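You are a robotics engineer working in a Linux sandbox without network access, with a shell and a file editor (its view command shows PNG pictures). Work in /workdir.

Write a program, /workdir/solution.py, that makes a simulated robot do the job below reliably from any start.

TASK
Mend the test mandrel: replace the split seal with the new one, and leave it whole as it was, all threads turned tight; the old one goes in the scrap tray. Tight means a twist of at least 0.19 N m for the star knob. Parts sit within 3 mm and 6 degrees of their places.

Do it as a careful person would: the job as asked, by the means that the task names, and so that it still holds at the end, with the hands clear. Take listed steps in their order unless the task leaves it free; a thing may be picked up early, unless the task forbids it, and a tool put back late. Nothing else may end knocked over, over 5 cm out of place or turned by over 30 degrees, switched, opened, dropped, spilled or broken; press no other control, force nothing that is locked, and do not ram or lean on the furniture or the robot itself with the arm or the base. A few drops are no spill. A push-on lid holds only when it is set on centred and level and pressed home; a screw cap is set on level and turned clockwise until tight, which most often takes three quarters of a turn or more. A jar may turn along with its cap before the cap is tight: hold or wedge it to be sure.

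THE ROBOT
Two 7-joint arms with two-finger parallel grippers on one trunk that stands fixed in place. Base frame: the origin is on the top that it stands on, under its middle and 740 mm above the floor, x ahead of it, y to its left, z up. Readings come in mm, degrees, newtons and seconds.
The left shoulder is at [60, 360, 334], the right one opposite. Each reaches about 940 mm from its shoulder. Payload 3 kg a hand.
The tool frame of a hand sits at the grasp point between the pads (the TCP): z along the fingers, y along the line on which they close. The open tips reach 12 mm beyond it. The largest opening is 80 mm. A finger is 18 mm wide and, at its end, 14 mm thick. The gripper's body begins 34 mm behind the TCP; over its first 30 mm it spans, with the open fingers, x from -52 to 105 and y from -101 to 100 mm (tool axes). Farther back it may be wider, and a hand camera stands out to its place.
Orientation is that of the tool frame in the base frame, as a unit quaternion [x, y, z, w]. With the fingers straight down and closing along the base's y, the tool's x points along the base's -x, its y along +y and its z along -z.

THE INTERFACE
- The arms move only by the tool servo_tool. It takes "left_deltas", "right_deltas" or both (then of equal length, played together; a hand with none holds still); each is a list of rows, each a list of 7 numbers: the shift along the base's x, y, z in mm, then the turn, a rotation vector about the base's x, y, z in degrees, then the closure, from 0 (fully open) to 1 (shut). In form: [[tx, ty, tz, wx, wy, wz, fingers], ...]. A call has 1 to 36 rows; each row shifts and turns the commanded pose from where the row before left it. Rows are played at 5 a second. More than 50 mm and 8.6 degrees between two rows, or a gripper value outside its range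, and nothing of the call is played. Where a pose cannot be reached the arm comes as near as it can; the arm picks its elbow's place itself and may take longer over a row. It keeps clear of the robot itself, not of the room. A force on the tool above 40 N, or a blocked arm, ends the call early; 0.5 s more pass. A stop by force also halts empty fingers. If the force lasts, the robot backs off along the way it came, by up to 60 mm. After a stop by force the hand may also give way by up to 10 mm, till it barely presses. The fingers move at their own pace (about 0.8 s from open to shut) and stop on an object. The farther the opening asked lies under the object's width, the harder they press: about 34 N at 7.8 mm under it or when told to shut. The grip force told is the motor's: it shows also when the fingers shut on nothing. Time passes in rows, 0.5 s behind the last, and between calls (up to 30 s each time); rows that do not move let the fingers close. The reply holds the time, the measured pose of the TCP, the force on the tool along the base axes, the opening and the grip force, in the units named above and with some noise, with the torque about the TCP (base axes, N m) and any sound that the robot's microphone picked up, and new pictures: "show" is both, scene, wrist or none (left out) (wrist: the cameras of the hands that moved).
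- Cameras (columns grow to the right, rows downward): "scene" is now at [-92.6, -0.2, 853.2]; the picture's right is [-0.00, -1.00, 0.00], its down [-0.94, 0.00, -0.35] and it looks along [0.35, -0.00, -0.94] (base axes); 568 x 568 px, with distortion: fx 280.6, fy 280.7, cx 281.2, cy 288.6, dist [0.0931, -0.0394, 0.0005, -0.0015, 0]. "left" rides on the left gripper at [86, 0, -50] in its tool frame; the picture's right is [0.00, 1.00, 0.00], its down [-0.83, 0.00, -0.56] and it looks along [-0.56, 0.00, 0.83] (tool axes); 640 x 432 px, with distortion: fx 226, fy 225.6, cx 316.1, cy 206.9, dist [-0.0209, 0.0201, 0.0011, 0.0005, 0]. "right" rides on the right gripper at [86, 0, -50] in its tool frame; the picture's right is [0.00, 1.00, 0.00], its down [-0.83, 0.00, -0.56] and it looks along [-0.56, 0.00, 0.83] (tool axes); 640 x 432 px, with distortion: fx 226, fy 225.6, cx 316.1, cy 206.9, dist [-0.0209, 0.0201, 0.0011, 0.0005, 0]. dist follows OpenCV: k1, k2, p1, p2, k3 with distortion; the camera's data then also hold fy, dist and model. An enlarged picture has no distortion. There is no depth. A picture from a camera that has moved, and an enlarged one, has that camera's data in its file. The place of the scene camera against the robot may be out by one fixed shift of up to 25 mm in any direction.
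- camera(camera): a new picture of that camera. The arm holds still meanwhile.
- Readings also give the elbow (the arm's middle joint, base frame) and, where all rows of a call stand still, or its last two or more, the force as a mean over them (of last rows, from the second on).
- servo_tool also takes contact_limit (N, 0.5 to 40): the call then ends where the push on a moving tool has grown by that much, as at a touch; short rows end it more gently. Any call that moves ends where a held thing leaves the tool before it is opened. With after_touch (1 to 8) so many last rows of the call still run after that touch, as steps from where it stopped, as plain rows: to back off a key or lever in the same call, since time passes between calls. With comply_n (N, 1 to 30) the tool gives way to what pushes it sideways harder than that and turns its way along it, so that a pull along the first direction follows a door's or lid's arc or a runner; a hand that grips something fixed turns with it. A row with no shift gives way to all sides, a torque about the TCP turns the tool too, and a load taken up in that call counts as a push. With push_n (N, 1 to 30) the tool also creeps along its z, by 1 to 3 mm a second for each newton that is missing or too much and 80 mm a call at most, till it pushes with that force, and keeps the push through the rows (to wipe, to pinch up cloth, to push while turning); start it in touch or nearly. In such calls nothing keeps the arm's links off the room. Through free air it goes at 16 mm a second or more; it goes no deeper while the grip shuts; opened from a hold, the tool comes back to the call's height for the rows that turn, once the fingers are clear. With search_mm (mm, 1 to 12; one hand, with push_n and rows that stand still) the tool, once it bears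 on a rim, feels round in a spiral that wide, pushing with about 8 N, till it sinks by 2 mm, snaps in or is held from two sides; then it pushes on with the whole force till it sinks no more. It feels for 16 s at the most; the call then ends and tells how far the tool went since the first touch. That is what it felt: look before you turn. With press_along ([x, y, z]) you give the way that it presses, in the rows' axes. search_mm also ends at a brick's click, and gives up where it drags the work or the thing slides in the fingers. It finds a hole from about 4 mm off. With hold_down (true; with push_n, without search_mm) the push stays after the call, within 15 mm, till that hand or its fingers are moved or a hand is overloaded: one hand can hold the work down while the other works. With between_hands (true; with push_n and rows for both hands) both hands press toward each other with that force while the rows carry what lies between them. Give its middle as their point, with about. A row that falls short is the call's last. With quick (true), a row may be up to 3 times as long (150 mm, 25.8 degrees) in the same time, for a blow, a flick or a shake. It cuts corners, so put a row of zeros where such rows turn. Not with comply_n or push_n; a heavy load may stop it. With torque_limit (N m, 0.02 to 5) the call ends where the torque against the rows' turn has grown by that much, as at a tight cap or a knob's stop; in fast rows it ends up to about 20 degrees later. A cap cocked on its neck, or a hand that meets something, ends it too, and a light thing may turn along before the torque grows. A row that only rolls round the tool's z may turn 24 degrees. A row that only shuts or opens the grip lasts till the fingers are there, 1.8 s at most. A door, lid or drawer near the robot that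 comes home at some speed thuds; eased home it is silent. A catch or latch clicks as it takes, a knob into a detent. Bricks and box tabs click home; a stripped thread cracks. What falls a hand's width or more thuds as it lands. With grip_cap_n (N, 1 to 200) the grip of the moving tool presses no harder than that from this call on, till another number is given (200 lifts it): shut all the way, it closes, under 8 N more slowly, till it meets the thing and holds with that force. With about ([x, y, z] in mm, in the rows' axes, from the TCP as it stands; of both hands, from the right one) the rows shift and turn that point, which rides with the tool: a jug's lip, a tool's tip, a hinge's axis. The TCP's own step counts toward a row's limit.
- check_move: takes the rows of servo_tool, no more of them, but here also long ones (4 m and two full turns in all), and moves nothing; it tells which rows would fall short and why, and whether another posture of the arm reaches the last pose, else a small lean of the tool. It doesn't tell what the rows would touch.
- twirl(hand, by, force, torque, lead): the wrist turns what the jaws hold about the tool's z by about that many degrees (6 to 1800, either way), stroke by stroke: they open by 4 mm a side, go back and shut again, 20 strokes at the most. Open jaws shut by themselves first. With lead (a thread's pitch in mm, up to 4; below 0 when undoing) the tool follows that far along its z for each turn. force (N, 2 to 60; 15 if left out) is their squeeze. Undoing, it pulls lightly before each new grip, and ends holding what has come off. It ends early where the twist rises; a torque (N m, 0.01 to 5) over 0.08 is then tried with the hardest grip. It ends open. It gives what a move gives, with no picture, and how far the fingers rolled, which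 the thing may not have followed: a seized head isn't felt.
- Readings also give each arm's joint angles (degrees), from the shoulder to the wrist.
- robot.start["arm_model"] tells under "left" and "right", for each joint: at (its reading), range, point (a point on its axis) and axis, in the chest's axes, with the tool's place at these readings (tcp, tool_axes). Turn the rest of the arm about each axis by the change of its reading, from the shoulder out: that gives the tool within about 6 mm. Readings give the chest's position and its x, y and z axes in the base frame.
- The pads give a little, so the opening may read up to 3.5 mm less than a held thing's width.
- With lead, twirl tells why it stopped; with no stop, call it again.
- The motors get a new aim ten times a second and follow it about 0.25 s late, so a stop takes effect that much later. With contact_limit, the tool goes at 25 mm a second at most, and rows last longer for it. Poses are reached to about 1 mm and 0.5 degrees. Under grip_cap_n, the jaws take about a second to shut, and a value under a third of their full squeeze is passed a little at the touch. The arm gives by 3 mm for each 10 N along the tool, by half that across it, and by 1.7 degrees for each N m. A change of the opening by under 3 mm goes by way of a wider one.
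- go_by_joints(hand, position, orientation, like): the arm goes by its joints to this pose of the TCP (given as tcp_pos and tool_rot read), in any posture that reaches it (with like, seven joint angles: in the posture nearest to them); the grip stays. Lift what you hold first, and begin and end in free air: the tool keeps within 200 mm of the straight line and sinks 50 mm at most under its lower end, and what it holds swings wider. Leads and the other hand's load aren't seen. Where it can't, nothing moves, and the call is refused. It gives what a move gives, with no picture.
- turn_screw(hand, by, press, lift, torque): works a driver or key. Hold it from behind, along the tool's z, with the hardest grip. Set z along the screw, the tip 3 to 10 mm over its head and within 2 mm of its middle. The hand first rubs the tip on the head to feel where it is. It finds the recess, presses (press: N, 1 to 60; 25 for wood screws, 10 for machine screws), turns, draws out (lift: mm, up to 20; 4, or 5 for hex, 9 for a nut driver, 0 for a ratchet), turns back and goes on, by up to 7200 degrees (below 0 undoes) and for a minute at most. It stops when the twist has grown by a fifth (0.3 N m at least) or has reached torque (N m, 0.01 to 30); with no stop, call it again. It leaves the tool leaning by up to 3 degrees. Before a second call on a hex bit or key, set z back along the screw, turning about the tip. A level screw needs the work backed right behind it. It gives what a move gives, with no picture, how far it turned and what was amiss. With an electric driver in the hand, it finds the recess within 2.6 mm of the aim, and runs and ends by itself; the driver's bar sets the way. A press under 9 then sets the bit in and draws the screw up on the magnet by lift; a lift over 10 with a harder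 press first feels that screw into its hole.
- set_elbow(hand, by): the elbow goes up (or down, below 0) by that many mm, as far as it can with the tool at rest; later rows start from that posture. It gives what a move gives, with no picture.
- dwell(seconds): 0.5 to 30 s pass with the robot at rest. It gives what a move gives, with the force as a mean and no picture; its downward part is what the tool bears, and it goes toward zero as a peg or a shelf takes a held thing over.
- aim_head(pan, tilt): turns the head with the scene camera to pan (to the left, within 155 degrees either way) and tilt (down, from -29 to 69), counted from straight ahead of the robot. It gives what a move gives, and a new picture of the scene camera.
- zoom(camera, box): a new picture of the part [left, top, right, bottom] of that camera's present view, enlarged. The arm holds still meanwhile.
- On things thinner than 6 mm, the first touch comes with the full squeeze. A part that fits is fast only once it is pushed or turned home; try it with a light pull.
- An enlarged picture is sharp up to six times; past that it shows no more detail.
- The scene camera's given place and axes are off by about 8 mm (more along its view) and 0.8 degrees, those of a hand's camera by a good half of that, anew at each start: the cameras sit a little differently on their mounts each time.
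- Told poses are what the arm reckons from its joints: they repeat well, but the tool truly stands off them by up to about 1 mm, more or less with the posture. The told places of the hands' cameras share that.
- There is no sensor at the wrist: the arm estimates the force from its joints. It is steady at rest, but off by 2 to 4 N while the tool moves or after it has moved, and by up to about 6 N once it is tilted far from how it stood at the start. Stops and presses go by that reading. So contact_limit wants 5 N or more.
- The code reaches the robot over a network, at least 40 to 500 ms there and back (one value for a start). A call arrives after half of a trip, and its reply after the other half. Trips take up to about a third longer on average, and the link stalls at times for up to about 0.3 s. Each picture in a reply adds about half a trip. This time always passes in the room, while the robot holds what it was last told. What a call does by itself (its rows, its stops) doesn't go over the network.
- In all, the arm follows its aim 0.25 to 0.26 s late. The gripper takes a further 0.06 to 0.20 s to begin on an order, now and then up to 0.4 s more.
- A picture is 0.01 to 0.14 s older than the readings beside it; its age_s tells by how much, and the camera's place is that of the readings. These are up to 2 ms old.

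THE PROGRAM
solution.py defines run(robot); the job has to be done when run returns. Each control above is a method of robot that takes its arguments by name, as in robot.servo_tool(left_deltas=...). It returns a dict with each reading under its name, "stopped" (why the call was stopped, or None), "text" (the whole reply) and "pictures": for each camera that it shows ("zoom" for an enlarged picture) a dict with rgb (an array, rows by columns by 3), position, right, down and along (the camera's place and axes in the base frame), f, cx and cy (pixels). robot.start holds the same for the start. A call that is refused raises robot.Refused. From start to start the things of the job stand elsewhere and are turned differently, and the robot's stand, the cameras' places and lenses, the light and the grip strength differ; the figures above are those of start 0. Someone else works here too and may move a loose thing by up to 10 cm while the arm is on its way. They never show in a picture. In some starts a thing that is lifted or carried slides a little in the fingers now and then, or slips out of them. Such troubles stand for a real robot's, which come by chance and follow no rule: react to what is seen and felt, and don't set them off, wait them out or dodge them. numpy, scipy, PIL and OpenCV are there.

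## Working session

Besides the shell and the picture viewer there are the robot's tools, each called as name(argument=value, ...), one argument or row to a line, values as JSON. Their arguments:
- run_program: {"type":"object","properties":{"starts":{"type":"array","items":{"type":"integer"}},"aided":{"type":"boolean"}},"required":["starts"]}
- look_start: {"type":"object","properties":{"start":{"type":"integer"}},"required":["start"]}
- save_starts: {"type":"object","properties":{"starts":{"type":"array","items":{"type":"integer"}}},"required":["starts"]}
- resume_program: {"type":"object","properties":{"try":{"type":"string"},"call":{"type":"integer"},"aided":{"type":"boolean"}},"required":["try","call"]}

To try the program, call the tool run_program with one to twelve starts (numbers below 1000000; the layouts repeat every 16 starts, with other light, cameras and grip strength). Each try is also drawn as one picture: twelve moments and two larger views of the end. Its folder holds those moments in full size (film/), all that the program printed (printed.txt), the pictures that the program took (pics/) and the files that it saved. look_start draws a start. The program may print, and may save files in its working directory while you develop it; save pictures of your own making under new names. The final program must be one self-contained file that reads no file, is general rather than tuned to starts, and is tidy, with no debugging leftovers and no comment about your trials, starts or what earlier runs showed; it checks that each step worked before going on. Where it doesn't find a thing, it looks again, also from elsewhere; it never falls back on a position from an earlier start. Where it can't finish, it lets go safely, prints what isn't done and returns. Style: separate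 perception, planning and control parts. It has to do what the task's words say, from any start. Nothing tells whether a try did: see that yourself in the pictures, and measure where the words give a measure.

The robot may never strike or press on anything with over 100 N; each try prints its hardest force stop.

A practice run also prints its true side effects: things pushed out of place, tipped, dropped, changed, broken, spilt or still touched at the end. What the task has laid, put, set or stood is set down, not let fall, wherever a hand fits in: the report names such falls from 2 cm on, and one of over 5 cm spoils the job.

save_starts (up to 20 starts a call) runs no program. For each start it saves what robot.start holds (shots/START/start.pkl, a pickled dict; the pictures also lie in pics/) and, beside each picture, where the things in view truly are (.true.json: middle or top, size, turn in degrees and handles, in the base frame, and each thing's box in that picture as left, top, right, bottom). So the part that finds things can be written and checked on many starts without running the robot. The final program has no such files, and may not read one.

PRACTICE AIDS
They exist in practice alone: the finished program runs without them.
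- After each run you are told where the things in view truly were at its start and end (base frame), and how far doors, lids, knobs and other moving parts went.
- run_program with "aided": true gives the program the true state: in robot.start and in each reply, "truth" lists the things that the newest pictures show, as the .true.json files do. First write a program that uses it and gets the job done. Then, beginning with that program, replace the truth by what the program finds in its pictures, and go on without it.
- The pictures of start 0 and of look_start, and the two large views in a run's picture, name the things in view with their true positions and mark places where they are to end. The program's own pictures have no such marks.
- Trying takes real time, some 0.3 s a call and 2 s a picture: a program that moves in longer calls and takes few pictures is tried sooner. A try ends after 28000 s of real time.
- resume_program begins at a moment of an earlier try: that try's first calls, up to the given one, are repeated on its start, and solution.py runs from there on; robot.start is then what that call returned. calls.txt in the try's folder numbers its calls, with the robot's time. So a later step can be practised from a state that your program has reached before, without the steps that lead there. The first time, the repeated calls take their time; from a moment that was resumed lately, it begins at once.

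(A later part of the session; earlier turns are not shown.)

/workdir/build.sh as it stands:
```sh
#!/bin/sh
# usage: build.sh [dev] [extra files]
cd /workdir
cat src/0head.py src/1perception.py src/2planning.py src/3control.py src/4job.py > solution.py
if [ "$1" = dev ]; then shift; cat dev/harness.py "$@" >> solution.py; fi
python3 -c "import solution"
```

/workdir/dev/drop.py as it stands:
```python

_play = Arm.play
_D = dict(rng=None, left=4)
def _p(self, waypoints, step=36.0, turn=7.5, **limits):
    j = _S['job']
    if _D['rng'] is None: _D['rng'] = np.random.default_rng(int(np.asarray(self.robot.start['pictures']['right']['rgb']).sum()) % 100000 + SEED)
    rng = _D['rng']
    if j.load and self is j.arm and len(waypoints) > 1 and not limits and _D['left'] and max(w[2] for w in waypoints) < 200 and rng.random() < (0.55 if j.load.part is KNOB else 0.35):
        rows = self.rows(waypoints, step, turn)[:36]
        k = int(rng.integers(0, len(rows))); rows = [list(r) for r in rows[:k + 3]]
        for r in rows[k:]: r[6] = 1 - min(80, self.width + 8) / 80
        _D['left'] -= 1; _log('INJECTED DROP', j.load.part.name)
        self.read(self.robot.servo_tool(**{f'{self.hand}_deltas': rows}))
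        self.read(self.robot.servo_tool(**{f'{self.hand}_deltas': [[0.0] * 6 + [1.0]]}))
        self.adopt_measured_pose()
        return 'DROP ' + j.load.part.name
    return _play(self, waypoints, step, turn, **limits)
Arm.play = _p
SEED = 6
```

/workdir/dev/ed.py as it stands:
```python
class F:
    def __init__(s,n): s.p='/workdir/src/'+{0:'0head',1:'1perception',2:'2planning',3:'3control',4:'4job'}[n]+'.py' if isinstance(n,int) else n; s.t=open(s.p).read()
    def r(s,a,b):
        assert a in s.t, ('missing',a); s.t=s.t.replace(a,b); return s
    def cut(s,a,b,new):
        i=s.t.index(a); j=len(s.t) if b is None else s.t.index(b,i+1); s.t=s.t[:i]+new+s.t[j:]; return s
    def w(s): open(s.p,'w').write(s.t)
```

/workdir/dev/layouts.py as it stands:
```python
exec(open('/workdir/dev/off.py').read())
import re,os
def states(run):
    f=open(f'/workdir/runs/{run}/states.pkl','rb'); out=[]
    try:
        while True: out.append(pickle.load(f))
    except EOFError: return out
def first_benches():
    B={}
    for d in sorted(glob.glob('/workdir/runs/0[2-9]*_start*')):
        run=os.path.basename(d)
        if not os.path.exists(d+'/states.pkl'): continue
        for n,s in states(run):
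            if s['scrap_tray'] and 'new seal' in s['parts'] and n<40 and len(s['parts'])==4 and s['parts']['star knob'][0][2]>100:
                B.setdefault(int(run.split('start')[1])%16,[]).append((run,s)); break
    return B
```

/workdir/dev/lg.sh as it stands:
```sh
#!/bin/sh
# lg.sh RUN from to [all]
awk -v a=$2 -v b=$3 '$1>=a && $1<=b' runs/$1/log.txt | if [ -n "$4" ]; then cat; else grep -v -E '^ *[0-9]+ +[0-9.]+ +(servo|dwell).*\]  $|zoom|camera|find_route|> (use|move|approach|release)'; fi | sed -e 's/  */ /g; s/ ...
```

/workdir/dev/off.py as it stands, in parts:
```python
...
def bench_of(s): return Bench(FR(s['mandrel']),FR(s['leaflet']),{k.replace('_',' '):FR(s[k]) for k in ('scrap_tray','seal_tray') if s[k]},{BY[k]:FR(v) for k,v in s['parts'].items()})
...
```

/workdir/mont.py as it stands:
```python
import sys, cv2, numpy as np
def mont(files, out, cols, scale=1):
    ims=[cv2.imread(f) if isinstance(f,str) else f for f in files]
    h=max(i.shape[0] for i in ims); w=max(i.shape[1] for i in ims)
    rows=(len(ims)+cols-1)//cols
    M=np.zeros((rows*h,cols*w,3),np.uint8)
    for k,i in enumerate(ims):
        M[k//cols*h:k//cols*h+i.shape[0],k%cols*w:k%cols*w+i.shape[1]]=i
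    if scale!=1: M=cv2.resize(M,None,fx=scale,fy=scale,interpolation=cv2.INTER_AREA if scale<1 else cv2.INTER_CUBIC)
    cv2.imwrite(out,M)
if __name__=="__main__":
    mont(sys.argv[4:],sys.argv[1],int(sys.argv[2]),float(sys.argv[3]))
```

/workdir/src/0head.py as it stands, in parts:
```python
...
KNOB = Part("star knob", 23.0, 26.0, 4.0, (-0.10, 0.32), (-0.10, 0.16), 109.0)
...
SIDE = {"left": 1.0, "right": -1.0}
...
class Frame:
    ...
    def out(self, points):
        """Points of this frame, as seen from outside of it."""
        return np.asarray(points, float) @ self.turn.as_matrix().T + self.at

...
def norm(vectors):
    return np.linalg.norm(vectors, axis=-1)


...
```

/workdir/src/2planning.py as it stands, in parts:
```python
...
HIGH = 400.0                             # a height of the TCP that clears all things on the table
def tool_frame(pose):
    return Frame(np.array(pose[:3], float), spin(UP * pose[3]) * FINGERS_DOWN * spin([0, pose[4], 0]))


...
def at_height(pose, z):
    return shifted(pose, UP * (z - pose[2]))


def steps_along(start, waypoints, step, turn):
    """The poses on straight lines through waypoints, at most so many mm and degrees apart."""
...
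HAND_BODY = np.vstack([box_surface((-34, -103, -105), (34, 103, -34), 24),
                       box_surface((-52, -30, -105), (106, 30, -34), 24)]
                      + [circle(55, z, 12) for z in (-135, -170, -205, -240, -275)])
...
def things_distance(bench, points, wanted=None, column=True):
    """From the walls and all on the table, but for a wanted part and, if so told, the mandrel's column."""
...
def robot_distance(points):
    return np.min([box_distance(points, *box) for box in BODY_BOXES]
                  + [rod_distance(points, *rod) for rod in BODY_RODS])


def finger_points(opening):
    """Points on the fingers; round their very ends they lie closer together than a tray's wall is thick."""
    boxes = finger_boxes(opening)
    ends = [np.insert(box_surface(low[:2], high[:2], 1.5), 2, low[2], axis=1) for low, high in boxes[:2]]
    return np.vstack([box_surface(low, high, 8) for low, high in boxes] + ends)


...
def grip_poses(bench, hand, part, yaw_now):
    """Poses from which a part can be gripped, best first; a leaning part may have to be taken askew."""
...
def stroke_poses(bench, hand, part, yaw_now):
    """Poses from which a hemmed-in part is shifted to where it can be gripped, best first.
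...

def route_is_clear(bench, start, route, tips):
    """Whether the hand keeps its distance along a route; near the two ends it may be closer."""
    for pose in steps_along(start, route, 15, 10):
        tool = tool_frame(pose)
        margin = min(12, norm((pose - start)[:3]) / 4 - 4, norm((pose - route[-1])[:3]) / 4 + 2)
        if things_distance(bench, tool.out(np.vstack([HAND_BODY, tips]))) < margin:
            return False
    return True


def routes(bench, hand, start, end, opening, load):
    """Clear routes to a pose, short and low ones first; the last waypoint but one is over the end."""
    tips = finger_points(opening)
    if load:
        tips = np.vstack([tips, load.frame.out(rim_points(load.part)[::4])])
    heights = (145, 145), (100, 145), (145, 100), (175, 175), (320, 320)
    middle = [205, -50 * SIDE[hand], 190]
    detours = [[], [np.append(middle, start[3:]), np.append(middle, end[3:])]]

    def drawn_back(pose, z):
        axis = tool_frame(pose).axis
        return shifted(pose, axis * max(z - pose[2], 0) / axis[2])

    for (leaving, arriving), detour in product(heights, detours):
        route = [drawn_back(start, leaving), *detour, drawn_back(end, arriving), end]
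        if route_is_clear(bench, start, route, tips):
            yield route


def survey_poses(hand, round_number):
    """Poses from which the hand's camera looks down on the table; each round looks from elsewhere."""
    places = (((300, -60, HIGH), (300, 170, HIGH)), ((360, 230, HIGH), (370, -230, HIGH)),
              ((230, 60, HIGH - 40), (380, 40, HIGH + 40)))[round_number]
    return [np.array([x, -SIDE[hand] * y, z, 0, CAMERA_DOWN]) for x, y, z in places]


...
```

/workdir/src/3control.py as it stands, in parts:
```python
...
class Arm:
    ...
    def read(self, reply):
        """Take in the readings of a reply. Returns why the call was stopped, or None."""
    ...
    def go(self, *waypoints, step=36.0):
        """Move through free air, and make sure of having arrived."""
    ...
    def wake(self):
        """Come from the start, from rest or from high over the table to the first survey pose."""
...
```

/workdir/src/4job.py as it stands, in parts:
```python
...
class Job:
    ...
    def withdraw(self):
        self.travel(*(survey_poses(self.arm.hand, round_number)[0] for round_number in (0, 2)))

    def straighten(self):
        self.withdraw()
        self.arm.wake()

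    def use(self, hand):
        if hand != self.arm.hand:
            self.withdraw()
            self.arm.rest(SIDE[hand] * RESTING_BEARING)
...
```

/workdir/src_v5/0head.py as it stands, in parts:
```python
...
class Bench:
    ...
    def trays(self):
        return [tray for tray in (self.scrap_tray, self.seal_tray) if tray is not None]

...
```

run_program(
  starts=[0,1,3,4,6,7,9,11,14,16,26,24],
  aided=true,
)

```text
start 0: the program ran to its end; ended at 1437 s after 577 calls; force stops 0; side effects: none; picture: runs/036_start0/film.png
truly, at the start (base frame, mm): seal middle [67.0, 168.0, 8.0], turned 25.0 degrees; pressure ring middle [195.0, 80.0, 88.0], turned -90.0 degrees; star knob middle [195.0, 80.0, 109.0], turned -90.0 degrees; split seal middle [195.0, 80.0, 73.0], turned -90.0 degrees; scrap top [195.0, -170.0, 4.0], turned -90.0 degrees; mandrel leaflet middle [396.0, -28.0, 133.0], turned -92.0 degrees
truly, at the end (base frame, mm): seal middle [195.0, 80.0, 73.0], turned 44.0 degrees; pressure ring middle [195.0, 80.0, 88.0], turned -63.0 degrees; star knob middle [195.0, 80.0, 109.0], turned -25.0 degrees; split seal middle [196.0, -170.0, 12.0], turned -117.0 degrees; scrap top [195.0, -170.0, 4.0], turned -90.0 degrees; mandrel leaflet middle [397.0, -28.0, 133.0], turned -92.0 degrees; scrap tray middle [195.0, -170.0, 11.0], turned -90.0 degrees
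Trouble: the right arm was stopped: DROP star knob.
Trouble: the star knob did not come along.
Trouble: the star knob did not come along.
Trouble: the right arm was stopped: DROP star knob.
Trouble: the right arm was stopped: DROP pressure ring.
Trouble: the right arm was stopped: DROP pressure ring.
The mandrel is mended.
calls 577 t 1435.1 real 1214

start 1: the program ran to its end; ended at 1005 s after 486 calls; force stops 0; side effects: tm knob on the floor; picture: runs/036_start1/film.png
truly, at the start (base frame, mm): distance sleeve middle [195.0, 80.0, 45.0], turned -90.0 degrees; backing ring middle [195.0, 80.0, 60.0], turned -90.0 degrees; seal middle [63.0, 134.0, 8.0], turned -10.0 degrees; pressure ring middle [195.0, 80.0, 88.0], turned -90.0 degrees; star knob middle [195.0, 80.0, 109.0], turned -90.0 degrees; split seal middle [195.0, 80.0, 73.0], turned -90.0 degrees; mandrel leaflet middle [447.0, 11.0, 133.0], turned -98.0 degrees
truly, at the end (base frame, mm): distance sleeve middle [195.0, 80.0, 45.0], turned -90.0 degrees; backing ring middle [195.0, 80.0, 60.0], turned -90.0 degrees; seal middle [63.0, 134.0, 8.0], turned -10.0 degrees; pressure ring middle [195.0, 80.0, 88.0], turned -90.0 degrees; split seal middle [195.0, 80.0, 73.0], turned -90.0 degrees; scrap top [195.0, -170.0, 4.0], turned -90.0 degrees; mandrel leaflet middle [447.0, 11.0, 133.0], turned -98.0 degrees; scrap tray middle [195.0, -170.0, 11.0], turned -90.0 degrees
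Trouble: the right arm was stopped: DROP star knob.
Trouble: the star knob is not where it was.
Trouble: the right hand finds no way to where it would look.
Trouble: the star knob is nowhere to be seen.
Trouble: the star knob is not where it was.
Trouble: the star knob is not where it was.
Trouble: the star knob is nowhere to be seen.
Trouble: the star knob is nowhere to be seen.
Trouble: the star knob is nowhere to be seen.
Trouble: the star knob is not where it was.
Not done: take off the star knob; take off the pressure ring; lay the split seal in the scrap tray; fit the new seal; refit the pressure ring; screw the star knob on tight; see that the trays stand where they stood; see that the split seal still lies in the scrap tray.
calls 486 t 1005.2 real 1112

start 3: the program ran to its end; ended at 1012 s after 386 calls; force stops 0; side effects: none; picture: runs/036_start3/film.png
truly, at the start (base frame, mm): distance sleeve middle [195.0, 80.0, 45.0], turned -90.0 degrees; backing ring middle [195.0, 80.0, 60.0], turned -90.0 degrees; seal middle [298.0, 136.0, 8.0], turned 179.0 degrees; pressure ring middle [195.0, 80.0, 88.0], turned -90.0 degrees; star knob middle [195.0, 80.0, 109.0], turned -90.0 degrees; split seal middle [195.0, 80.0, 73.0], turned -90.0 degrees; mandrel leaflet middle [475.0, 93.0, 133.0], turned -81.0 degrees
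truly, at the end (base frame, mm): distance sleeve middle [195.0, 80.0, 45.0], turned -90.0 degrees; backing ring middle [195.0, 80.0, 60.0], turned -90.0 degrees; seal middle [195.0, 80.0, 73.0], turned -57.0 degrees; pressure ring middle [195.0, 80.0, 88.0], turned -165.0 degrees; star knob middle [195.0, 80.0, 108.0], turned 66.0 degrees; split seal middle [195.0, -172.0, 12.0], turned -108.0 degrees; scrap top [195.0, -170.0, 4.0], turned -90.0 degrees; mandrel leaflet middle [475.0, 93.0, 133.0], turned -81.0 degrees; scrap tray middle [195.0, -170.0, 11.0], turned -90.0 degrees
Trouble: the right arm was stopped: DROP star knob.
Trouble: the right arm was stopped: DROP star knob.
Trouble: the star knob is not where it was.
Trouble: the right arm was stopped: DROP pressure ring.
Trouble: the right arm was stopped: DROP pressure ring.
The mandrel is mended.
calls 386 t 1010.6 real 858

start 4: the program ran to its end; ended at 1049 s after 411 calls; force stops 0; side effects: none; picture: runs/036_start4/film.png
truly, at the start (base frame, mm): distance sleeve middle [195.0, 180.0, 45.0], turned -90.0 degrees; backing ring middle [195.0, 180.0, 60.0], turned -90.0 degrees; seal middle [51.0, 179.0, 8.0], turned 92.0 degrees; pressure ring middle [195.0, 180.0, 88.0], turned -90.0 degrees; star knob middle [195.0, 180.0, 109.0], turned -90.0 degrees; split seal middle [195.0, 180.0, 73.0], turned -90.0 degrees; scrap top [195.0, -70.0, 4.0], turned -90.0 degrees; mandrel leaflet middle [471.0, 143.0, 133.0], turned -102.0 degrees; seal tray middle [205.0, 420.0, 11.0], turned -90.0 degrees
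truly, at the end (base frame, mm): distance sleeve middle [195.0, 180.0, 45.0], turned -90.0 degrees; backing ring middle [195.0, 180.0, 60.0], turned -90.0 degrees; seal middle [195.0, 180.0, 73.0], turned 90.0 degrees; pressure ring middle [195.0, 180.0, 88.0], turned 44.0 degrees; star knob middle [195.0, 180.0, 109.0], turned 49.0 degrees; split seal middle [194.0, -69.0, 12.0], turned -86.0 degrees; scrap top [195.0, -70.0, 4.0], turned -90.0 degrees; scrap tray middle [195.0, -70.0, 11.0], turned -90.0 degrees; mandrel leaflet middle [473.0, 142.0, 133.0], turned -103.0 degrees
Trouble: the right arm was stopped: DROP pressure ring.
Trouble: the right arm was stopped: DROP new seal.
Trouble: the right arm was stopped: DROP pressure ring.
Trouble: the right arm was stopped: DROP pressure ring.
Trouble: the pressure ring did not go down on the post.
The mandrel is mended.
calls 411 t 1047.4 real 868

start 6: the program ran to its end; ended at 907 s after 293 calls; force stops 0; side effects: none; picture: runs/036_start6/film.png
truly, at the start (base frame, mm): distance sleeve middle [195.0, 180.0, 45.0], turned -90.0 degrees; backing ring middle [195.0, 180.0, 60.0], turned -90.0 degrees; pressure ring middle [195.0, 180.0, 88.0], turned -90.0 degrees; star knob middle [195.0, 180.0, 109.0], turned -90.0 degrees; split seal middle [195.0, 180.0, 73.0], turned -90.0 degrees; scrap top [195.0, -70.0, 4.0], turned -90.0 degrees; mandrel leaflet middle [412.0, 282.0, 133.0], turned -83.0 degrees
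truly, at the end (base frame, mm): distance sleeve middle [195.0, 180.0, 45.0], turned -90.0 degrees; backing ring middle [195.0, 180.0, 60.0], turned -90.0 degrees; seal middle [195.0, 180.0, 73.0], turned -62.0 degrees; pressure ring middle [195.0, 180.0, 88.0], turned -72.0 degrees; star knob middle [195.0, 180.0, 108.0], turned -101.0 degrees; split seal middle [196.0, -72.0, 12.0], turned -87.0 degrees; scrap top [195.0, -70.0, 4.0], turned -90.0 degrees; scrap tray middle [195.0, -70.0, 11.0], turned -90.0 degrees
Trouble: the right arm was stopped: DROP star knob.
Trouble: the right arm was stopped: DROP pressure ring.
Trouble: the right arm was stopped: DROP pressure ring.
The mandrel is mended.
calls 293 t 905.5 real 755

start 7: the program ran to its end; ended at 1039 s after 405 calls; force stops 0; side effects: none; picture: runs/036_start7/film.png
truly, at the start (base frame, mm): seal middle [84.0, 198.0, 8.0], turned -152.0 degrees; pressure ring middle [195.0, 80.0, 88.0], turned -90.0 degrees; star knob middle [195.0, 80.0, 109.0], turned -90.0 degrees; split seal middle [195.0, 80.0, 73.0], turned -90.0 degrees; scrap top [195.0, -170.0, 4.0], turned -90.0 degrees; mandrel leaflet middle [431.0, 104.0, 133.0], turned -79.0 degrees; seal tray middle [205.0, 320.0, 11.0], turned -90.0 degrees
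truly, at the end (base frame, mm): seal middle [195.0, 80.0, 73.0], turned -92.0 degrees; pressure ring middle [195.0, 80.0, 88.0], turned -89.0 degrees; star knob middle [195.0, 80.0, 109.0], turned -143.0 degrees; split seal middle [194.0, -168.0, 12.0], turned -107.0 degrees; scrap top [195.0, -170.0, 4.0], turned -90.0 degrees; mandrel leaflet middle [432.0, 105.0, 133.0], turned -79.0 degrees; scrap tray middle [195.0, -170.0, 11.0], turned -90.0 degrees
Trouble: the right arm was stopped: DROP star knob.
Trouble: the right arm was stopped: DROP new seal.
Trouble: the right arm was stopped: DROP pressure ring.
Trouble: the right arm was stopped: DROP pressure ring.
The mandrel is mended.
calls 405 t 1037.4 real 816

start 9: the program ran to its end; ended at 1004 s after 409 calls; force stops 0; side effects: none; picture: runs/036_start9/film.png
truly, at the start (base frame, mm): distance sleeve middle [195.0, 80.0, 45.0], turned -90.0 degrees; backing ring middle [195.0, 80.0, 60.0], turned -90.0 degrees; seal middle [304.0, 133.0, 8.0], turned 94.0 degrees; pressure ring middle [195.0, 80.0, 88.0], turned -90.0 degrees; star knob middle [195.0, 80.0, 109.0], turned -90.0 degrees; split seal middle [195.0, 80.0, 73.0], turned -90.0 degrees; scrap top [195.0, -170.0, 4.0], turned -90.0 degrees; mandrel leaflet middle [466.0, 185.0, 133.0], turned -93.0 degrees
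truly, at the end (base frame, mm): distance sleeve middle [195.0, 80.0, 45.0], turned -91.0 degrees; backing ring middle [195.0, 80.0, 60.0], turned -90.0 degrees; seal middle [195.0, 80.0, 73.0], turned -137.0 degrees; pressure ring middle [195.0, 80.0, 88.0], turned -86.0 degrees; star knob middle [195.0, 80.0, 109.0], turned -167.0 degrees; split seal middle [190.0, -164.0, 12.0], turned 96.0 degrees; scrap top [195.0, -171.0, 4.0], turned -90.0 degrees; scrap tray middle [195.0, -171.0, 11.0], turned -90.0 degrees; mandrel leaflet middle [466.0, 185.0, 133.0], turned -93.0 degrees
Trouble: the left arm was stopped: DROP split seal.
Trouble: the right arm was stopped: DROP star knob.
Trouble: the right arm was stopped: DROP star knob.
Trouble: the left arm was stopped: DROP star knob.
The mandrel is mended.
calls 409 t 1003.0 real 825

start 11: the program ran to its end; ended at 986 s after 374 calls; force stops 0; side effects: none; picture: runs/036_start11/film.png
truly, at the start (base frame, mm): seal middle [81.0, 184.0, 12.0], turned -112.0 degrees; pressure ring middle [195.0, -20.0, 88.0], turned -90.0 degrees; star knob middle [195.0, -20.0, 109.0], turned -90.0 degrees; split seal middle [195.0, -20.0, 73.0], turned -90.0 degrees; scrap top [195.0, -270.0, 4.0], turned -90.0 degrees; mandrel leaflet middle [453.0, -133.0, 133.0], turned -101.0 degrees
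truly, at the end (base frame, mm): seal middle [195.0, -20.0, 73.0], turned -39.0 degrees; pressure ring middle [195.0, -20.0, 88.0], turned 98.0 degrees; star knob middle [195.0, -20.0, 108.0], turned 95.0 degrees; split seal middle [195.0, -272.0, 12.0], turned -113.0 degrees; scrap top [195.0, -270.0, 4.0], turned -90.0 degrees; mandrel leaflet middle [453.0, -133.0, 133.0], turned -101.0 degrees
Trouble: the right arm was stopped: DROP pressure ring.
Trouble: the right arm was stopped: DROP pressure ring.
Trouble: the right arm was stopped: DROP pressure ring.
Trouble: the right arm was stopped: DROP star knob.
The mandrel is mended.
calls 374 t 984.6 real 817

start 14: the program ran to its end; ended at 876 s after 260 calls; force stops 0; side effects: none; picture: runs/036_start14/film.png
truly, at the start (base frame, mm): seal middle [269.0, 283.0, 12.0], turned 115.0 degrees; pressure ring middle [195.0, 30.0, 88.0], turned -90.0 degrees; star knob middle [195.0, 30.0, 109.0], turned -90.0 degrees; split seal middle [195.0, 30.0, 73.0], turned -90.0 degrees; scrap top [195.0, -220.0, 4.0], turned -90.0 degrees; mandrel leaflet middle [478.0, -31.0, 133.0], turned -90.0 degrees; seal tray middle [268.0, 251.0, 11.0], turned -53.0 degrees
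truly, at the end (base frame, mm): seal middle [195.0, 30.0, 73.0], turned -123.0 degrees; pressure ring middle [195.0, 30.0, 88.0], turned -44.0 degrees; star knob middle [195.0, 30.0, 108.0], turned -83.0 degrees; split seal middle [193.0, -219.0, 12.0], turned -110.0 degrees; scrap top [195.0, -220.0, 4.0], turned -90.0 degrees; mandrel leaflet middle [478.0, -31.0, 133.0], turned -90.0 degrees; scrap tray middle [195.0, -220.0, 11.0], turned -90.0 degrees
Trouble: the new seal is not where it was.
Trouble: the right arm was stopped: DROP pressure ring.
The mandrel is mended.
calls 260 t 873.5 real 639

start 16: the program ran to its end; ended at 1144 s after 755 calls; force stops 0; side effects: none; picture: runs/036_start16/film.png
truly, at the start (base frame, mm): distance sleeve middle [195.0, 80.0, 45.0], turned -90.0 degrees; backing ring middle [195.0, 80.0, 60.0], turned -90.0 degrees; seal middle [67.0, 168.0, 8.0], turned 25.0 degrees; pressure ring middle [195.0, 80.0, 88.0], turned -90.0 degrees; star knob middle [195.0, 80.0, 109.0], turned -90.0 degrees; split seal middle [195.0, 80.0, 73.0], turned -90.0 degrees; mandrel leaflet middle [396.0, -28.0, 133.0], turned -92.0 degrees
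truly, at the end (base frame, mm): distance sleeve middle [195.0, 80.0, 45.0], turned -90.0 degrees; backing ring middle [195.0, 80.0, 60.0], turned -90.0 degrees; seal middle [67.0, 168.0, 8.0], turned 25.0 degrees; pressure ring middle [195.0, 80.0, 88.0], turned -90.0 degrees; star knob middle [112.0, 240.0, 13.0], turned 20.0 degrees; split seal middle [195.0, 80.0, 73.0], turned -90.0 degrees; scrap top [195.0, -170.0, 4.0], turned -90.0 degrees; mandrel leaflet middle [396.0, -28.0, 133.0], turned -92.0 degrees; scrap tray middle [195.0, -170.0, 11.0], turned -90.0 degrees
Trouble: the right arm was stopped: DROP star knob.
Trouble: no hand gets at the star knob.
Trouble: no hand gets at the star knob.
Trouble: no hand gets at the star knob.
Trouble: no hand gets at the star knob.
Trouble: no hand gets at the star knob.
Trouble: no hand gets at the star knob.
Trouble: no hand gets at the star knob.
Trouble: no hand gets at the star knob.
Trouble: no hand gets at the star knob.
Not done: take off the star knob; take off the pressure ring; lay the split seal in the scrap tray; fit the new seal; refit the pressure ring; screw the star knob on tight; see that the trays stand where they stood; see that the split seal still lies in the scrap tray.
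calls 755 t 1143.6 real 1082

start 26: the program ran to its end; ended at 443 s after 139 calls; force stops 0; side effects: none; picture: runs/036_start26/film.png
truly, at the start (base frame, mm): seal middle [240.0, 307.0, 12.0], turned -93.0 degrees; pressure ring middle [195.0, 30.0, 88.0], turned -90.0 degrees; star knob middle [195.0, 30.0, 109.0], turned -90.0 degrees; split seal middle [195.0, 30.0, 73.0], turned -90.0 degrees; scrap top [195.0, -220.0, 4.0], turned -90.0 degrees; mandrel leaflet middle [393.0, -37.0, 133.0], turned -90.0 degrees; seal tray middle [266.0, 290.0, 11.0], turned -117.0 degrees
truly, at the end (base frame, mm): seal middle [240.0, 307.0, 12.0], turned -93.0 degrees; pressure ring middle [389.0, 280.0, 7.0], turned -73.0 degrees; star knob middle [179.0, 159.0, 13.0], turned 6.0 degrees; split seal middle [195.0, 30.0, 73.0], turned -90.0 degrees; scrap top [195.0, -220.0, 4.0], turned -90.0 degrees; seal tray middle [266.0, 290.0, 11.0], turned -117.0 degrees; mandrel leaflet middle [393.0, -37.0, 133.0], turned -90.0 degrees
Trouble: the right arm was stopped: DROP star knob.
Trouble: the right arm was stopped: DROP star knob.
Trouble: no hand gets at the split seal.
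Trouble: the right hand finds no way to where it would look.
Trouble: the right hand finds no way to where it would look.
Trouble: the right hand finds no way to where it would look.
Trouble: the right hand finds no way to where it would look.
Trouble: the right hand finds no way to where it would look.
Trouble: the right hand finds no way to where it would look.
Trouble: the right hand finds no way to where it would look.
Trouble: the right hand finds no way to where it would look.
Trouble: the right hand finds no way to where it would look.
Not done: lay the split seal in the scrap tray; fit the new seal; refit the pressure ring; screw the star knob on tight; see that the trays stand where they stood; see that the split seal still lies in the scrap tray.
calls 139 t 442.8 real 323

start 24: the program ran to its end; ended at 1220 s after 504 calls; force stops 0; side effects: none; picture: runs/036_start24/film.png
truly, at the start (base frame, mm): distance sleeve middle [195.0, -20.0, 45.0], turned -90.0 degrees; backing ring middle [195.0, -20.0, 60.0], turned -90.0 degrees; seal middle [177.0, 173.0, 12.0], turned 152.0 degrees; pressure ring middle [195.0, -20.0, 88.0], turned -90.0 degrees; star knob middle [195.0, -20.0, 109.0], turned -90.0 degrees; split seal middle [195.0, -20.0, 73.0], turned -90.0 degrees; scrap top [195.0, -270.0, 4.0], turned -90.0 degrees; mandrel leaflet middle [465.0, 21.0, 133.0], turned -86.0 degrees
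truly, at the end (base frame, mm): distance sleeve middle [195.0, -20.0, 45.0], turned -90.0 degrees; backing ring middle [195.0, -20.0, 60.0], turned -91.0 degrees; seal middle [195.0, -20.0, 73.0], turned -75.0 degrees; pressure ring middle [195.0, -20.0, 88.0], turned -129.0 degrees; star knob middle [195.0, -20.0, 109.0], turned 30.0 degrees; split seal middle [195.0, -272.0, 12.0], turned 57.0 degrees; scrap top [195.0, -270.0, 4.0], turned -90.0 degrees; mandrel leaflet middle [465.0, 21.0, 133.0], turned -86.0 degrees
Trouble: the left arm was stopped: DROP split seal.
Trouble: the left arm was stopped: DROP split seal.
Trouble: the right arm was stopped: DROP pressure ring.
Trouble: the right arm was stopped: DROP star knob.
The mandrel is mended.
calls 504 t 1218.1 real 943
```

```bash
cd /workdir && W=260 dev/lg.sh 036_start26 96 131 all | grep -v -E "find_(tray|part|route)|camera|zoom" | cut -c1-270 | head -60
```

```text
 97 382.4 servo r 5 [180.2 160.7 145.7] [-97.7 -0.3 0.2] F [-1.5 0. 0.8] Tz 0.03 w 44.2 27.7 q [45 17 31 130 -15 36 -175] 
 98 382.4 = find_leaflet () <[296.3 -35.5 0. ] tilt 0.0 head 0> 
 99 384.5 servo r 3 [179.8 159.9 57.8] [-97.9 -0.1 0.1] F [-2.5 0.5 0.1] Tz -0.02 w 44.2 27.7 q [51 29 23 129 -25 27 -168] 
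 100 384.5 = fit_held (star knob) (<[2.9 0.2 3.7] tilt 179.6 head -103>, 0.92) world <[180.4 162.8 54.1] tilt 0.4 head -175> TRUE [180.0, 162.0, 54.0] tilt 0
 101 387.3 servo r 8 {'cl': 8} [179.3 157.2 22.3] [-97.9 -0.1 0.1] F [-0.2 0.1 -0.1] Tz -0.15 w 44.2 28.0 q [54 34 20 128 -29 23 -165] 
 102 389.1 servo r 6 {'cl': 6} [178.8 157.2 17.2] [-97.9 0. 0.2] F [-0.9 -0.7 2. ] Tz -0.04 w 44.2 27.4 q [54 34 20 127 -29 23 -164] 
 102 389.1 > release ()
 103 390.3 servo r 1 [178.8 157.3 16.1] [-97.9 0. 0. ] F [-1.1 0.7 -0.3] Tz 0.04 w 53.2 0.1 q [54 34 19 127 -30 22 -164] 
 104 391.7 servo r 4 [179. 156.7 58.1] [-97.9 0. 0. ] F [-0.5 0.5 -0.7] Tz -0.02 w 53.2 0.1 q [50 29 24 129 -26 26 -167] 
 105 392.9 servo r 1 [179.1 156.8 58. ] [-97.9 0. 0. ] F [-0.7 0.7 -0.7] Tz 0.0 w 80.0 0.0 q [50 29 24 129 -26 27 -167] 
 106 392.9 = fit_lying (star knob) (<[179.5 159.6 13. ] tilt 0.0 head 6>, 0.94) TRUE [179.0, 159.0, 13.0] tilt 0
 106 392.9 > move (pressure ring, method)
 106 392.9 > pick (pressure ring, [196.1 31.4 88. ])
 106 392.9 > use (right)
 106 392.9 > approach (pressure ring, function, 53.00)
 108 398.7 servo r 22 [196.1 31.4 145.6] [120.7 0.1 -0.1] F [-1.4 0.6 0.1] Tz 0.0 w 80.0 0.1 q [48 -2 23 154 1 28 -51] 
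 109 399.5 servo r 1 [196.2 31.5 139.5] [120.9 0.2 -0.1] F [-1.4 -0.6 0.9] Tz -0.1 w 80.0 0.1 q [48 -1 23 154 0 27 -50] 
 110 399.5 = fit_on_post (pressure ring) (<[195.5 31.2 87.5] tilt 0.0 head -1>, 1.00) TRUE [195.0, 30.0, 88.0] tilt 0
 110 399.5 = approach (pressure ring, function, 53.00) [195.5 31.2 94.9 120.8 0. ] TRUE [195.0, 30.0, 88.0] tilt 0
 111 401.0 servo r 1 [196.1 31.4 139.4] [120.9 0.2 -0.1] F [-1.6 -0.2 0.7] Tz -0.05 w 53.0 0.1 q [48 -1 23 154 0 27 -50] 
 112 402.0 servo r 2 [195.1 31.4 119.7] [120.9 0.2 -0.1] F [-2.3 -0.1 0.7] Tz -0.04 w 53.0 0.0 q [48 3 23 154 -3 24 -48] 
 113 404.2 servo r 8 {'cl': 8} [195.5 31.5 95.9] [121. 0.2 -0.1] F [-2. -0.2 0.4] Tz 0.17 w 53.0 0.0 q [48 8 21 153 -9 20 -44] 
 114 405.9 servo r 1 [195.3 31.2 96. ] [121. 0.1 -0.1] F [-6. -0.3 0.7] Tz 0.0 w 45.6 29.0 q [48 8 21 153 -8 20 -44] 
 115 408.3 servo r 9 {'cl': 22} [195.6 31. 139.7] [121. 0.1 -0.1] F [-2.7 0.1 0.4] Tz -0.04 w 45.6 28.8 q [47 -1 24 154 1 27 -50] 
 115 408.3 > lay_down (function)
 117 414.3 servo r 15 [390.1 280.9 320. ] [137.8 -0.4 0. ] F [-1.7 1.6 0.5] Tz 0.14 w 45.6 28.9 q [51 34 17 73 -9 74 -70] 
 118 414.3 = find_leaflet () <[296.3 -35.5 0. ] tilt 0.0 head 0> 
 119 417.8 servo r 8 [390.3 281.2 57.3] [137.7 -0.3 -0.2] F [-0.3 0. -1.2] Tz -0.05 w 45.6 29.5 q [53 52 13 82 -13 47 -68] 
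 120 417.8 = fit_held (pressure ring) (<[0.6 -0.7 8.3] tilt 179.8 head -58>, 0.99) world <[391.2 281.3 49. ] tilt 0.3 head 15> TRUE [391.0, 280.0, 49.0] tilt 0
 121 420.3 servo r 8 {'cl': 8} [388.9 280.7 19.9] [137.7 -0.3 -0.1] F [-0.5 -1.3 -0.9] Tz 0.09 w 45.6 29.1 q [53 56 12 81 -14 44 -68] 
 122 421.9 servo r 5 {'cl': 6} [389.1 280.6 15. ] [137.7 -0.1 -0.1] F [0. 0.4 0.9] Tz 0.0 w 45.6 29.0 q [53 57 12 81 -14 44 -68] 
 122 421.9 > release ()
 123 422.9 servo r 1 [389.2 280.6 15. ] [137.7 -0.3 -0.1] F [-0.3 0.2 2.4] Tz -0.05 w 52.8 0.1 q [53 57 12 81 -14 44 -68] 
 124 424.5 servo r 4 [389.2 280.8 56.8] [137.7 -0.3 -0.1] F [-0.8 2.7 1.8] Tz -0.13 w 52.8 0.2 q [52 52 13 83 -14 47 -68] 
 125 425.5 servo r 1 [389.2 280.8 56.8] [137.7 -0.3 -0.1] F [-0.2 2.9 1.6] Tz -0.03 w 79.6 0.0 q [52 52 13 82 -14 47 -68] 
 126 425.5 = fit_lying (pressure ring) (<[390.4 281. 7. ] tilt 0.0 head 21>, 1.00) TRUE [389.0, 280.0, 7.0] tilt 0
 126 425.5 > move (split seal, method)
 126 425.5 > pick (split seal, [194.8 -218.2 0. ])
 126 425.5 > use (left)
 126 425.5 > withdraw ()
 126 425.5 ! withdraw the right hand finds no way to where it would look
 126 425.5 ! use the right hand finds no way to where it would look
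 126 425.5 > use (right)
 126 425.5 > approach (split seal, function, 61.00)
 126 425.5 ! approach the right hand finds no way to its goal
 126 425.5 ! pick no hand gets at the split seal
 126 425.5 ! move no hand gets at the split seal
 126 425.5 > back_off ()
 127 427.2 dwell r 0 {'seconds': 0.5} [389.2 280.8 56.9] [137.7 -0.3 -0.1] F [-0.3 2.9 1.9] Tz 0.01 w 79.6 0.1 q [52 52 13 82 -14 47 -68] 
 128 429.0 servo r 6 [388.9 280.9 98.7] [137.7 -0.3 -0.1] F [-2.1 -1.1 -0.7] Tz 0.05 w 79.6 0.0 q [52 48 14 84 -13 50 -68] 
 128 429.0 > move (split seal, method)
 128 429.0 ! move the right hand finds no way to where it would look
 128 429.0 > back_off ()
 129 430.1 dwell r 0 {'seconds': 0.5} [388.8 280.9 98.5] [137.7 -0.3 -0.1] F [-2.1 -1.2 -1. ] Tz 0.05 w 79.6 0.1 q [52 48 14 84 -13 50 -68] 
 130 431.9 servo r 6 [389. 280.2 140.9] [137.7 -0.3 -0.1] F [-2.9 -0.2 1.3] Tz -0.08 w 79.6 0.0 q [51 44 15 84 -12 54 -68] 
 130 431.9 > withdraw ()
 130 431.9 ! withdraw the right hand finds no way to where it would look
 130 431.9 > back_off ()
 131 433.1 dwell r 0 {'seconds': 0.5} [389. 280.2 140.7] [137.7 -0.3 -0.1] F [-3.1 0.2 1.3] Tz -0.06 w 79.6 0.0 q [51 44 15 84 -12 54 -68] 
 131 433.1 > withdraw ()
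```

```bash
cd /workdir && n=$(grep -m1 "no hand gets" runs/036_start16/log.txt | awk '{print $1}'); echo $n; dev/lg.sh 036_start16 45 $n all | grep -v check | grep -v -E "find_(tray|part|route|leaf)|camera|zoom" | tail -8; W=400 dev/lg.sh 036_start16 45 $n all | grep check | sed -e 's/.*(row [0-9]*: //; s/short by[^;]*;//' | cut -c1-120 | sort | uniq -c | sort -rn | head
```

```text
131
 81 346.0 go_by l 0 {'like': [70.0, 0.0, -70.0, 58.0, 0.0, 122.0, 0.0]} [512.2 360. 716.8] [-0.1 0.1 -0.1] F [-1.3 -0.3 0.5] Tz 0.0 w 79.9 0.1 q [60 0 -60 58 0 122 0] 
 82 348.8 go_by r 0 {'like': [55.0, 0.0, 0.0, 90.0, 0.0, 90.0, 0.0]} [378.2 94.4 525.5] [55.1 -0.3 -0. ] F [1.4 -0.3 0. ] Tz 0.2 w 79.9 0.1 q [81 0 -26 90 0 90 0] 
 83 352.1 servo r 12 [298.8 -60.4 399.7] [-0.1 34.1 -0. ] F [-0.8 -0.6 -1.8] Tz 0.08 w 79.9 0.0 q [72 -18 -29 125 15 95 44] 
 83 352.1 > approach (star knob, function, 53.00)
 131 352.1 ! approach the right hand finds no way to its goal
 131 352.1 ! pick no hand gets at the star knob
 131 352.1 ! move no hand gets at the star knob
 131 352.1 > back_off ()
     30 the arm would meet the robot's body;  no clear posture reaches the last pose from here)
     18 the arm would meet the robot's body;  no clear posture reaches the last pose from here; it does with the tool turned by 
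```

```bash
cd /workdir && grep "turned by" runs/036_start16/log.txt | head -18 | sed -e 's/.*short by/short by/' | cut -c1-250 | sort | uniq -c; cat > dev/q.py <<'E'
exec(open('dev/layouts.py').read())
S=dict(states('036_start16'))
b=bench_of(S[83]); k=b.parts[KNOB]; print(k.at,k.tilt,{n:(t.at,t.heading) for n,t in b.trays.items()},S[83]['arms'])
for h in SIDE:
    for p in grip_poses(b,h,KNOB,0): print(h,p,robot_distance(tool_frame(p).out(HAND_BODY)).round(1))
    print(h,'stroke',stroke_poses(b,h,KNOB,0))
E
python3 dev/q.py; n=$(grep -E "fit_lying \(star" runs/036_start16/log.txt | head -1 | awk '{print $1}'); python3 dev/off.py 1 1 036_start16 $((n-1))
```

```text
      1 short by 10.0 mm and 0.0 degrees; no clear posture reaches the last pose from here; it does with the tool turned by [12.0, 6.0, 7.0] degrees about the base axes)
      3 short by 10.0 mm and 0.0 degrees; no clear posture reaches the last pose from here; it does with the tool turned by [2.0, 11.0, 10.0] degrees about the base axes)
      1 short by 11.0 mm and 0.0 degrees; no clear posture reaches the last pose from here; it does with the tool turned by [24.0, 16.0, 7.0] degrees about the base axes)
      5 short by 12.0 mm and 0.0 degrees; no clear posture reaches the last pose from here; it does with the tool turned by [24.0, 16.0, 7.0] degrees about the base axes)
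      4 short by 19.0 mm and 0.0 degrees; no clear posture reaches the last pose from here; it does with the tool turned by [7.0, 24.0, 16.0] degrees about the base axes)
      2 short by 20.0 mm and 0.0 degrees; no clear posture reaches the last pose from here; it does with the tool turned by [7.0, 24.0, 16.0] degrees about the base axes)
      2 short by 9.0 mm and 0.0 degrees; no clear posture reaches the last pose from here; it does with the tool turned by [2.0, 11.0, 10.0] degrees about the base axes)
[113.43 239.86  13.01] 179.99295263001534 {'scrap tray': (array([ 193.4, -170.2,    0. ]), -0.3), 'seal tray': (array([206. , 317.6,   0. ]), -0.6000000000000002)} {'right': (array([ 0.57, -0.34, -4.2 , -0.05, -0.1 , -0.08]), True, None), 'left': (array([-1.16,  0.12,  2.86, -0.24, -0.05,  0.07]), True, -70.0)}
left stroke []
right [113.43 239.86  14.98 159.91 -10.  ] -10.6
right [113.43 239.86  27.41 -15.09  20.  ] -12.7
right [113.43 239.86  27.41 159.91 -18.  ] -2.8
right [113.43 239.86  27.41 -15.09  32.  ] -1.2
right [113.43 239.86  27.41 -15.09  42.  ] 7.6
right [113.43 239.86  32.91 254.91  32.  ] -12.1
right [113.43 239.86  32.91 259.91  20.  ] -13.6
right [113.43 239.86  32.91 259.91  42.  ] -1.1
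right stroke []
```

View /workdir/pics/m.png

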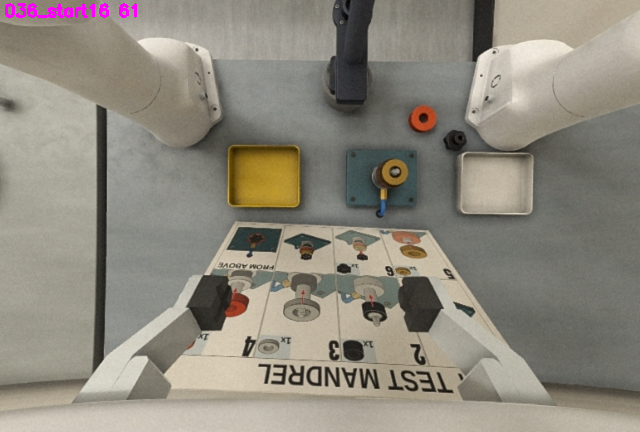

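```bash
cd /workdir && python3 - <<'E'
exec(open('/workdir/dev/ed.py').read())
F(2).cut('''def route_is_clear''','''def routes(''','''def route_is_clear(bench, start, route, tips):
    """Whether the hand keeps its distance along a route; near the two ends it may be closer."""
    def clearance(pose):
        return things_distance(bench, tool_frame(pose).out(np.vstack([HAND_BODY, tips])))

    def keeps(margin, poses):
        return all(clearance(pose) >= min(margin, norm((pose - start)[:3]) / 4 - 4,
                                          norm((pose - route[-1])[:3]) / 4 + 2) for pose in poses)

    drawing_back, onward = steps_along(start, route[:1], 15, 10), steps_along(route[0], route[1:], 15, 10)
    return keeps(min(12, clearance(start) - 1), drawing_back) and keeps(12, onward)


''').w()
F(4).r('''    def straighten(self):
        self.withdraw()
        self.arm.wake()
''','''    def straighten(self):
        try:
            self.withdraw()
        except NoWay:  # nothing on the table overhangs, so the way straight up is free
            self.arm.go(at_height(self.arm.pose, HIGH), step=20.0)
        self.arm.wake()
''').w()
E
awk 'length>108' src/*.py
cat > dev/q.py <<'E'
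exec(open('dev/layouts.py').read())
S=dict(states('036_start26'))
b=bench_of(S[125]); st=np.array([389.2,280.8,56.8,137.7,0])
print([round(things_distance(b,tool_frame(at_height(st,z)).out(np.vstack([HAND_BODY,finger_points(80)]))),1) for z in range(57,320,30)])
print(list(routes(b,'right',st,survey_poses('right',0)[0],80,None)))
print(len(list(routes(b,'right',st,np.array([196,31,139,120.,0]),80,None))))
E
python3 dev/q.py
```

```text
[np.float64(7.2), np.float64(12.8), np.float64(12.8), np.float64(12.8), np.float64(12.8), np.float64(12.8), np.float64(14.1), np.float64(38.2), np.float64(67.2)]
[[array([389.2, 280.8, 320. , 137.7,   0. ]), array([300., -60., 400.,   0.,  34.]), array([300., -60., 400.,   0.,  34.])], [array([389.2, 280.8, 320. , 137.7,   0. ]), array([205. ,  50. , 190. , 137.7,   0. ]), array([205.,  50., 190.,   0.,  34.]), array([300., -60., 400.,   0.,  34.]), array([300., -60., 400.,   0.,  34.])]]
2
```

```bash
cd /workdir && cat >> dev/q.py <<'E'
old=open('src_v6/2planning.py').read(); new_clear=route_is_clear
exec(old[old.index('def route_is_clear'):old.index('def routes(')]); old_clear=route_is_clear
for y in (281.2,280.8,280.4,280,279.6):
    st=np.array([389.2,y,56.8,137.7,0]); r=[]
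    for route_is_clear in (old_clear,new_clear): r.append(len(list(routes(b,'right',st,survey_poses('right',0)[0],80,None))))
    print(y,r)
E
python3 dev/q.py | tail -5; grep -E "^ *11[5-7] .*find_route" runs/036_start26/log.txt | cut -c1-200
```

```text
281.2 [2, 2]
280.8 [2, 2]
280.4 [2, 2]
280 [0, 2]
279.6 [0, 2]
 116  408.3 = find_route (generator) ([389.9 280.1  14.2 137.7   0.1], ([195.5  31.2 320.  120.8   0. ], [389.7 280.3 320.  137.7   0.1], [389.9 280.1  56.2 137.7   0.1])) 
```

```bash
cd /workdir && sed -i 's/^SEED = .*/SEED = 7/' dev/drop.py; ./build.sh dev dev/drop.py
```

```text
(no output)
```

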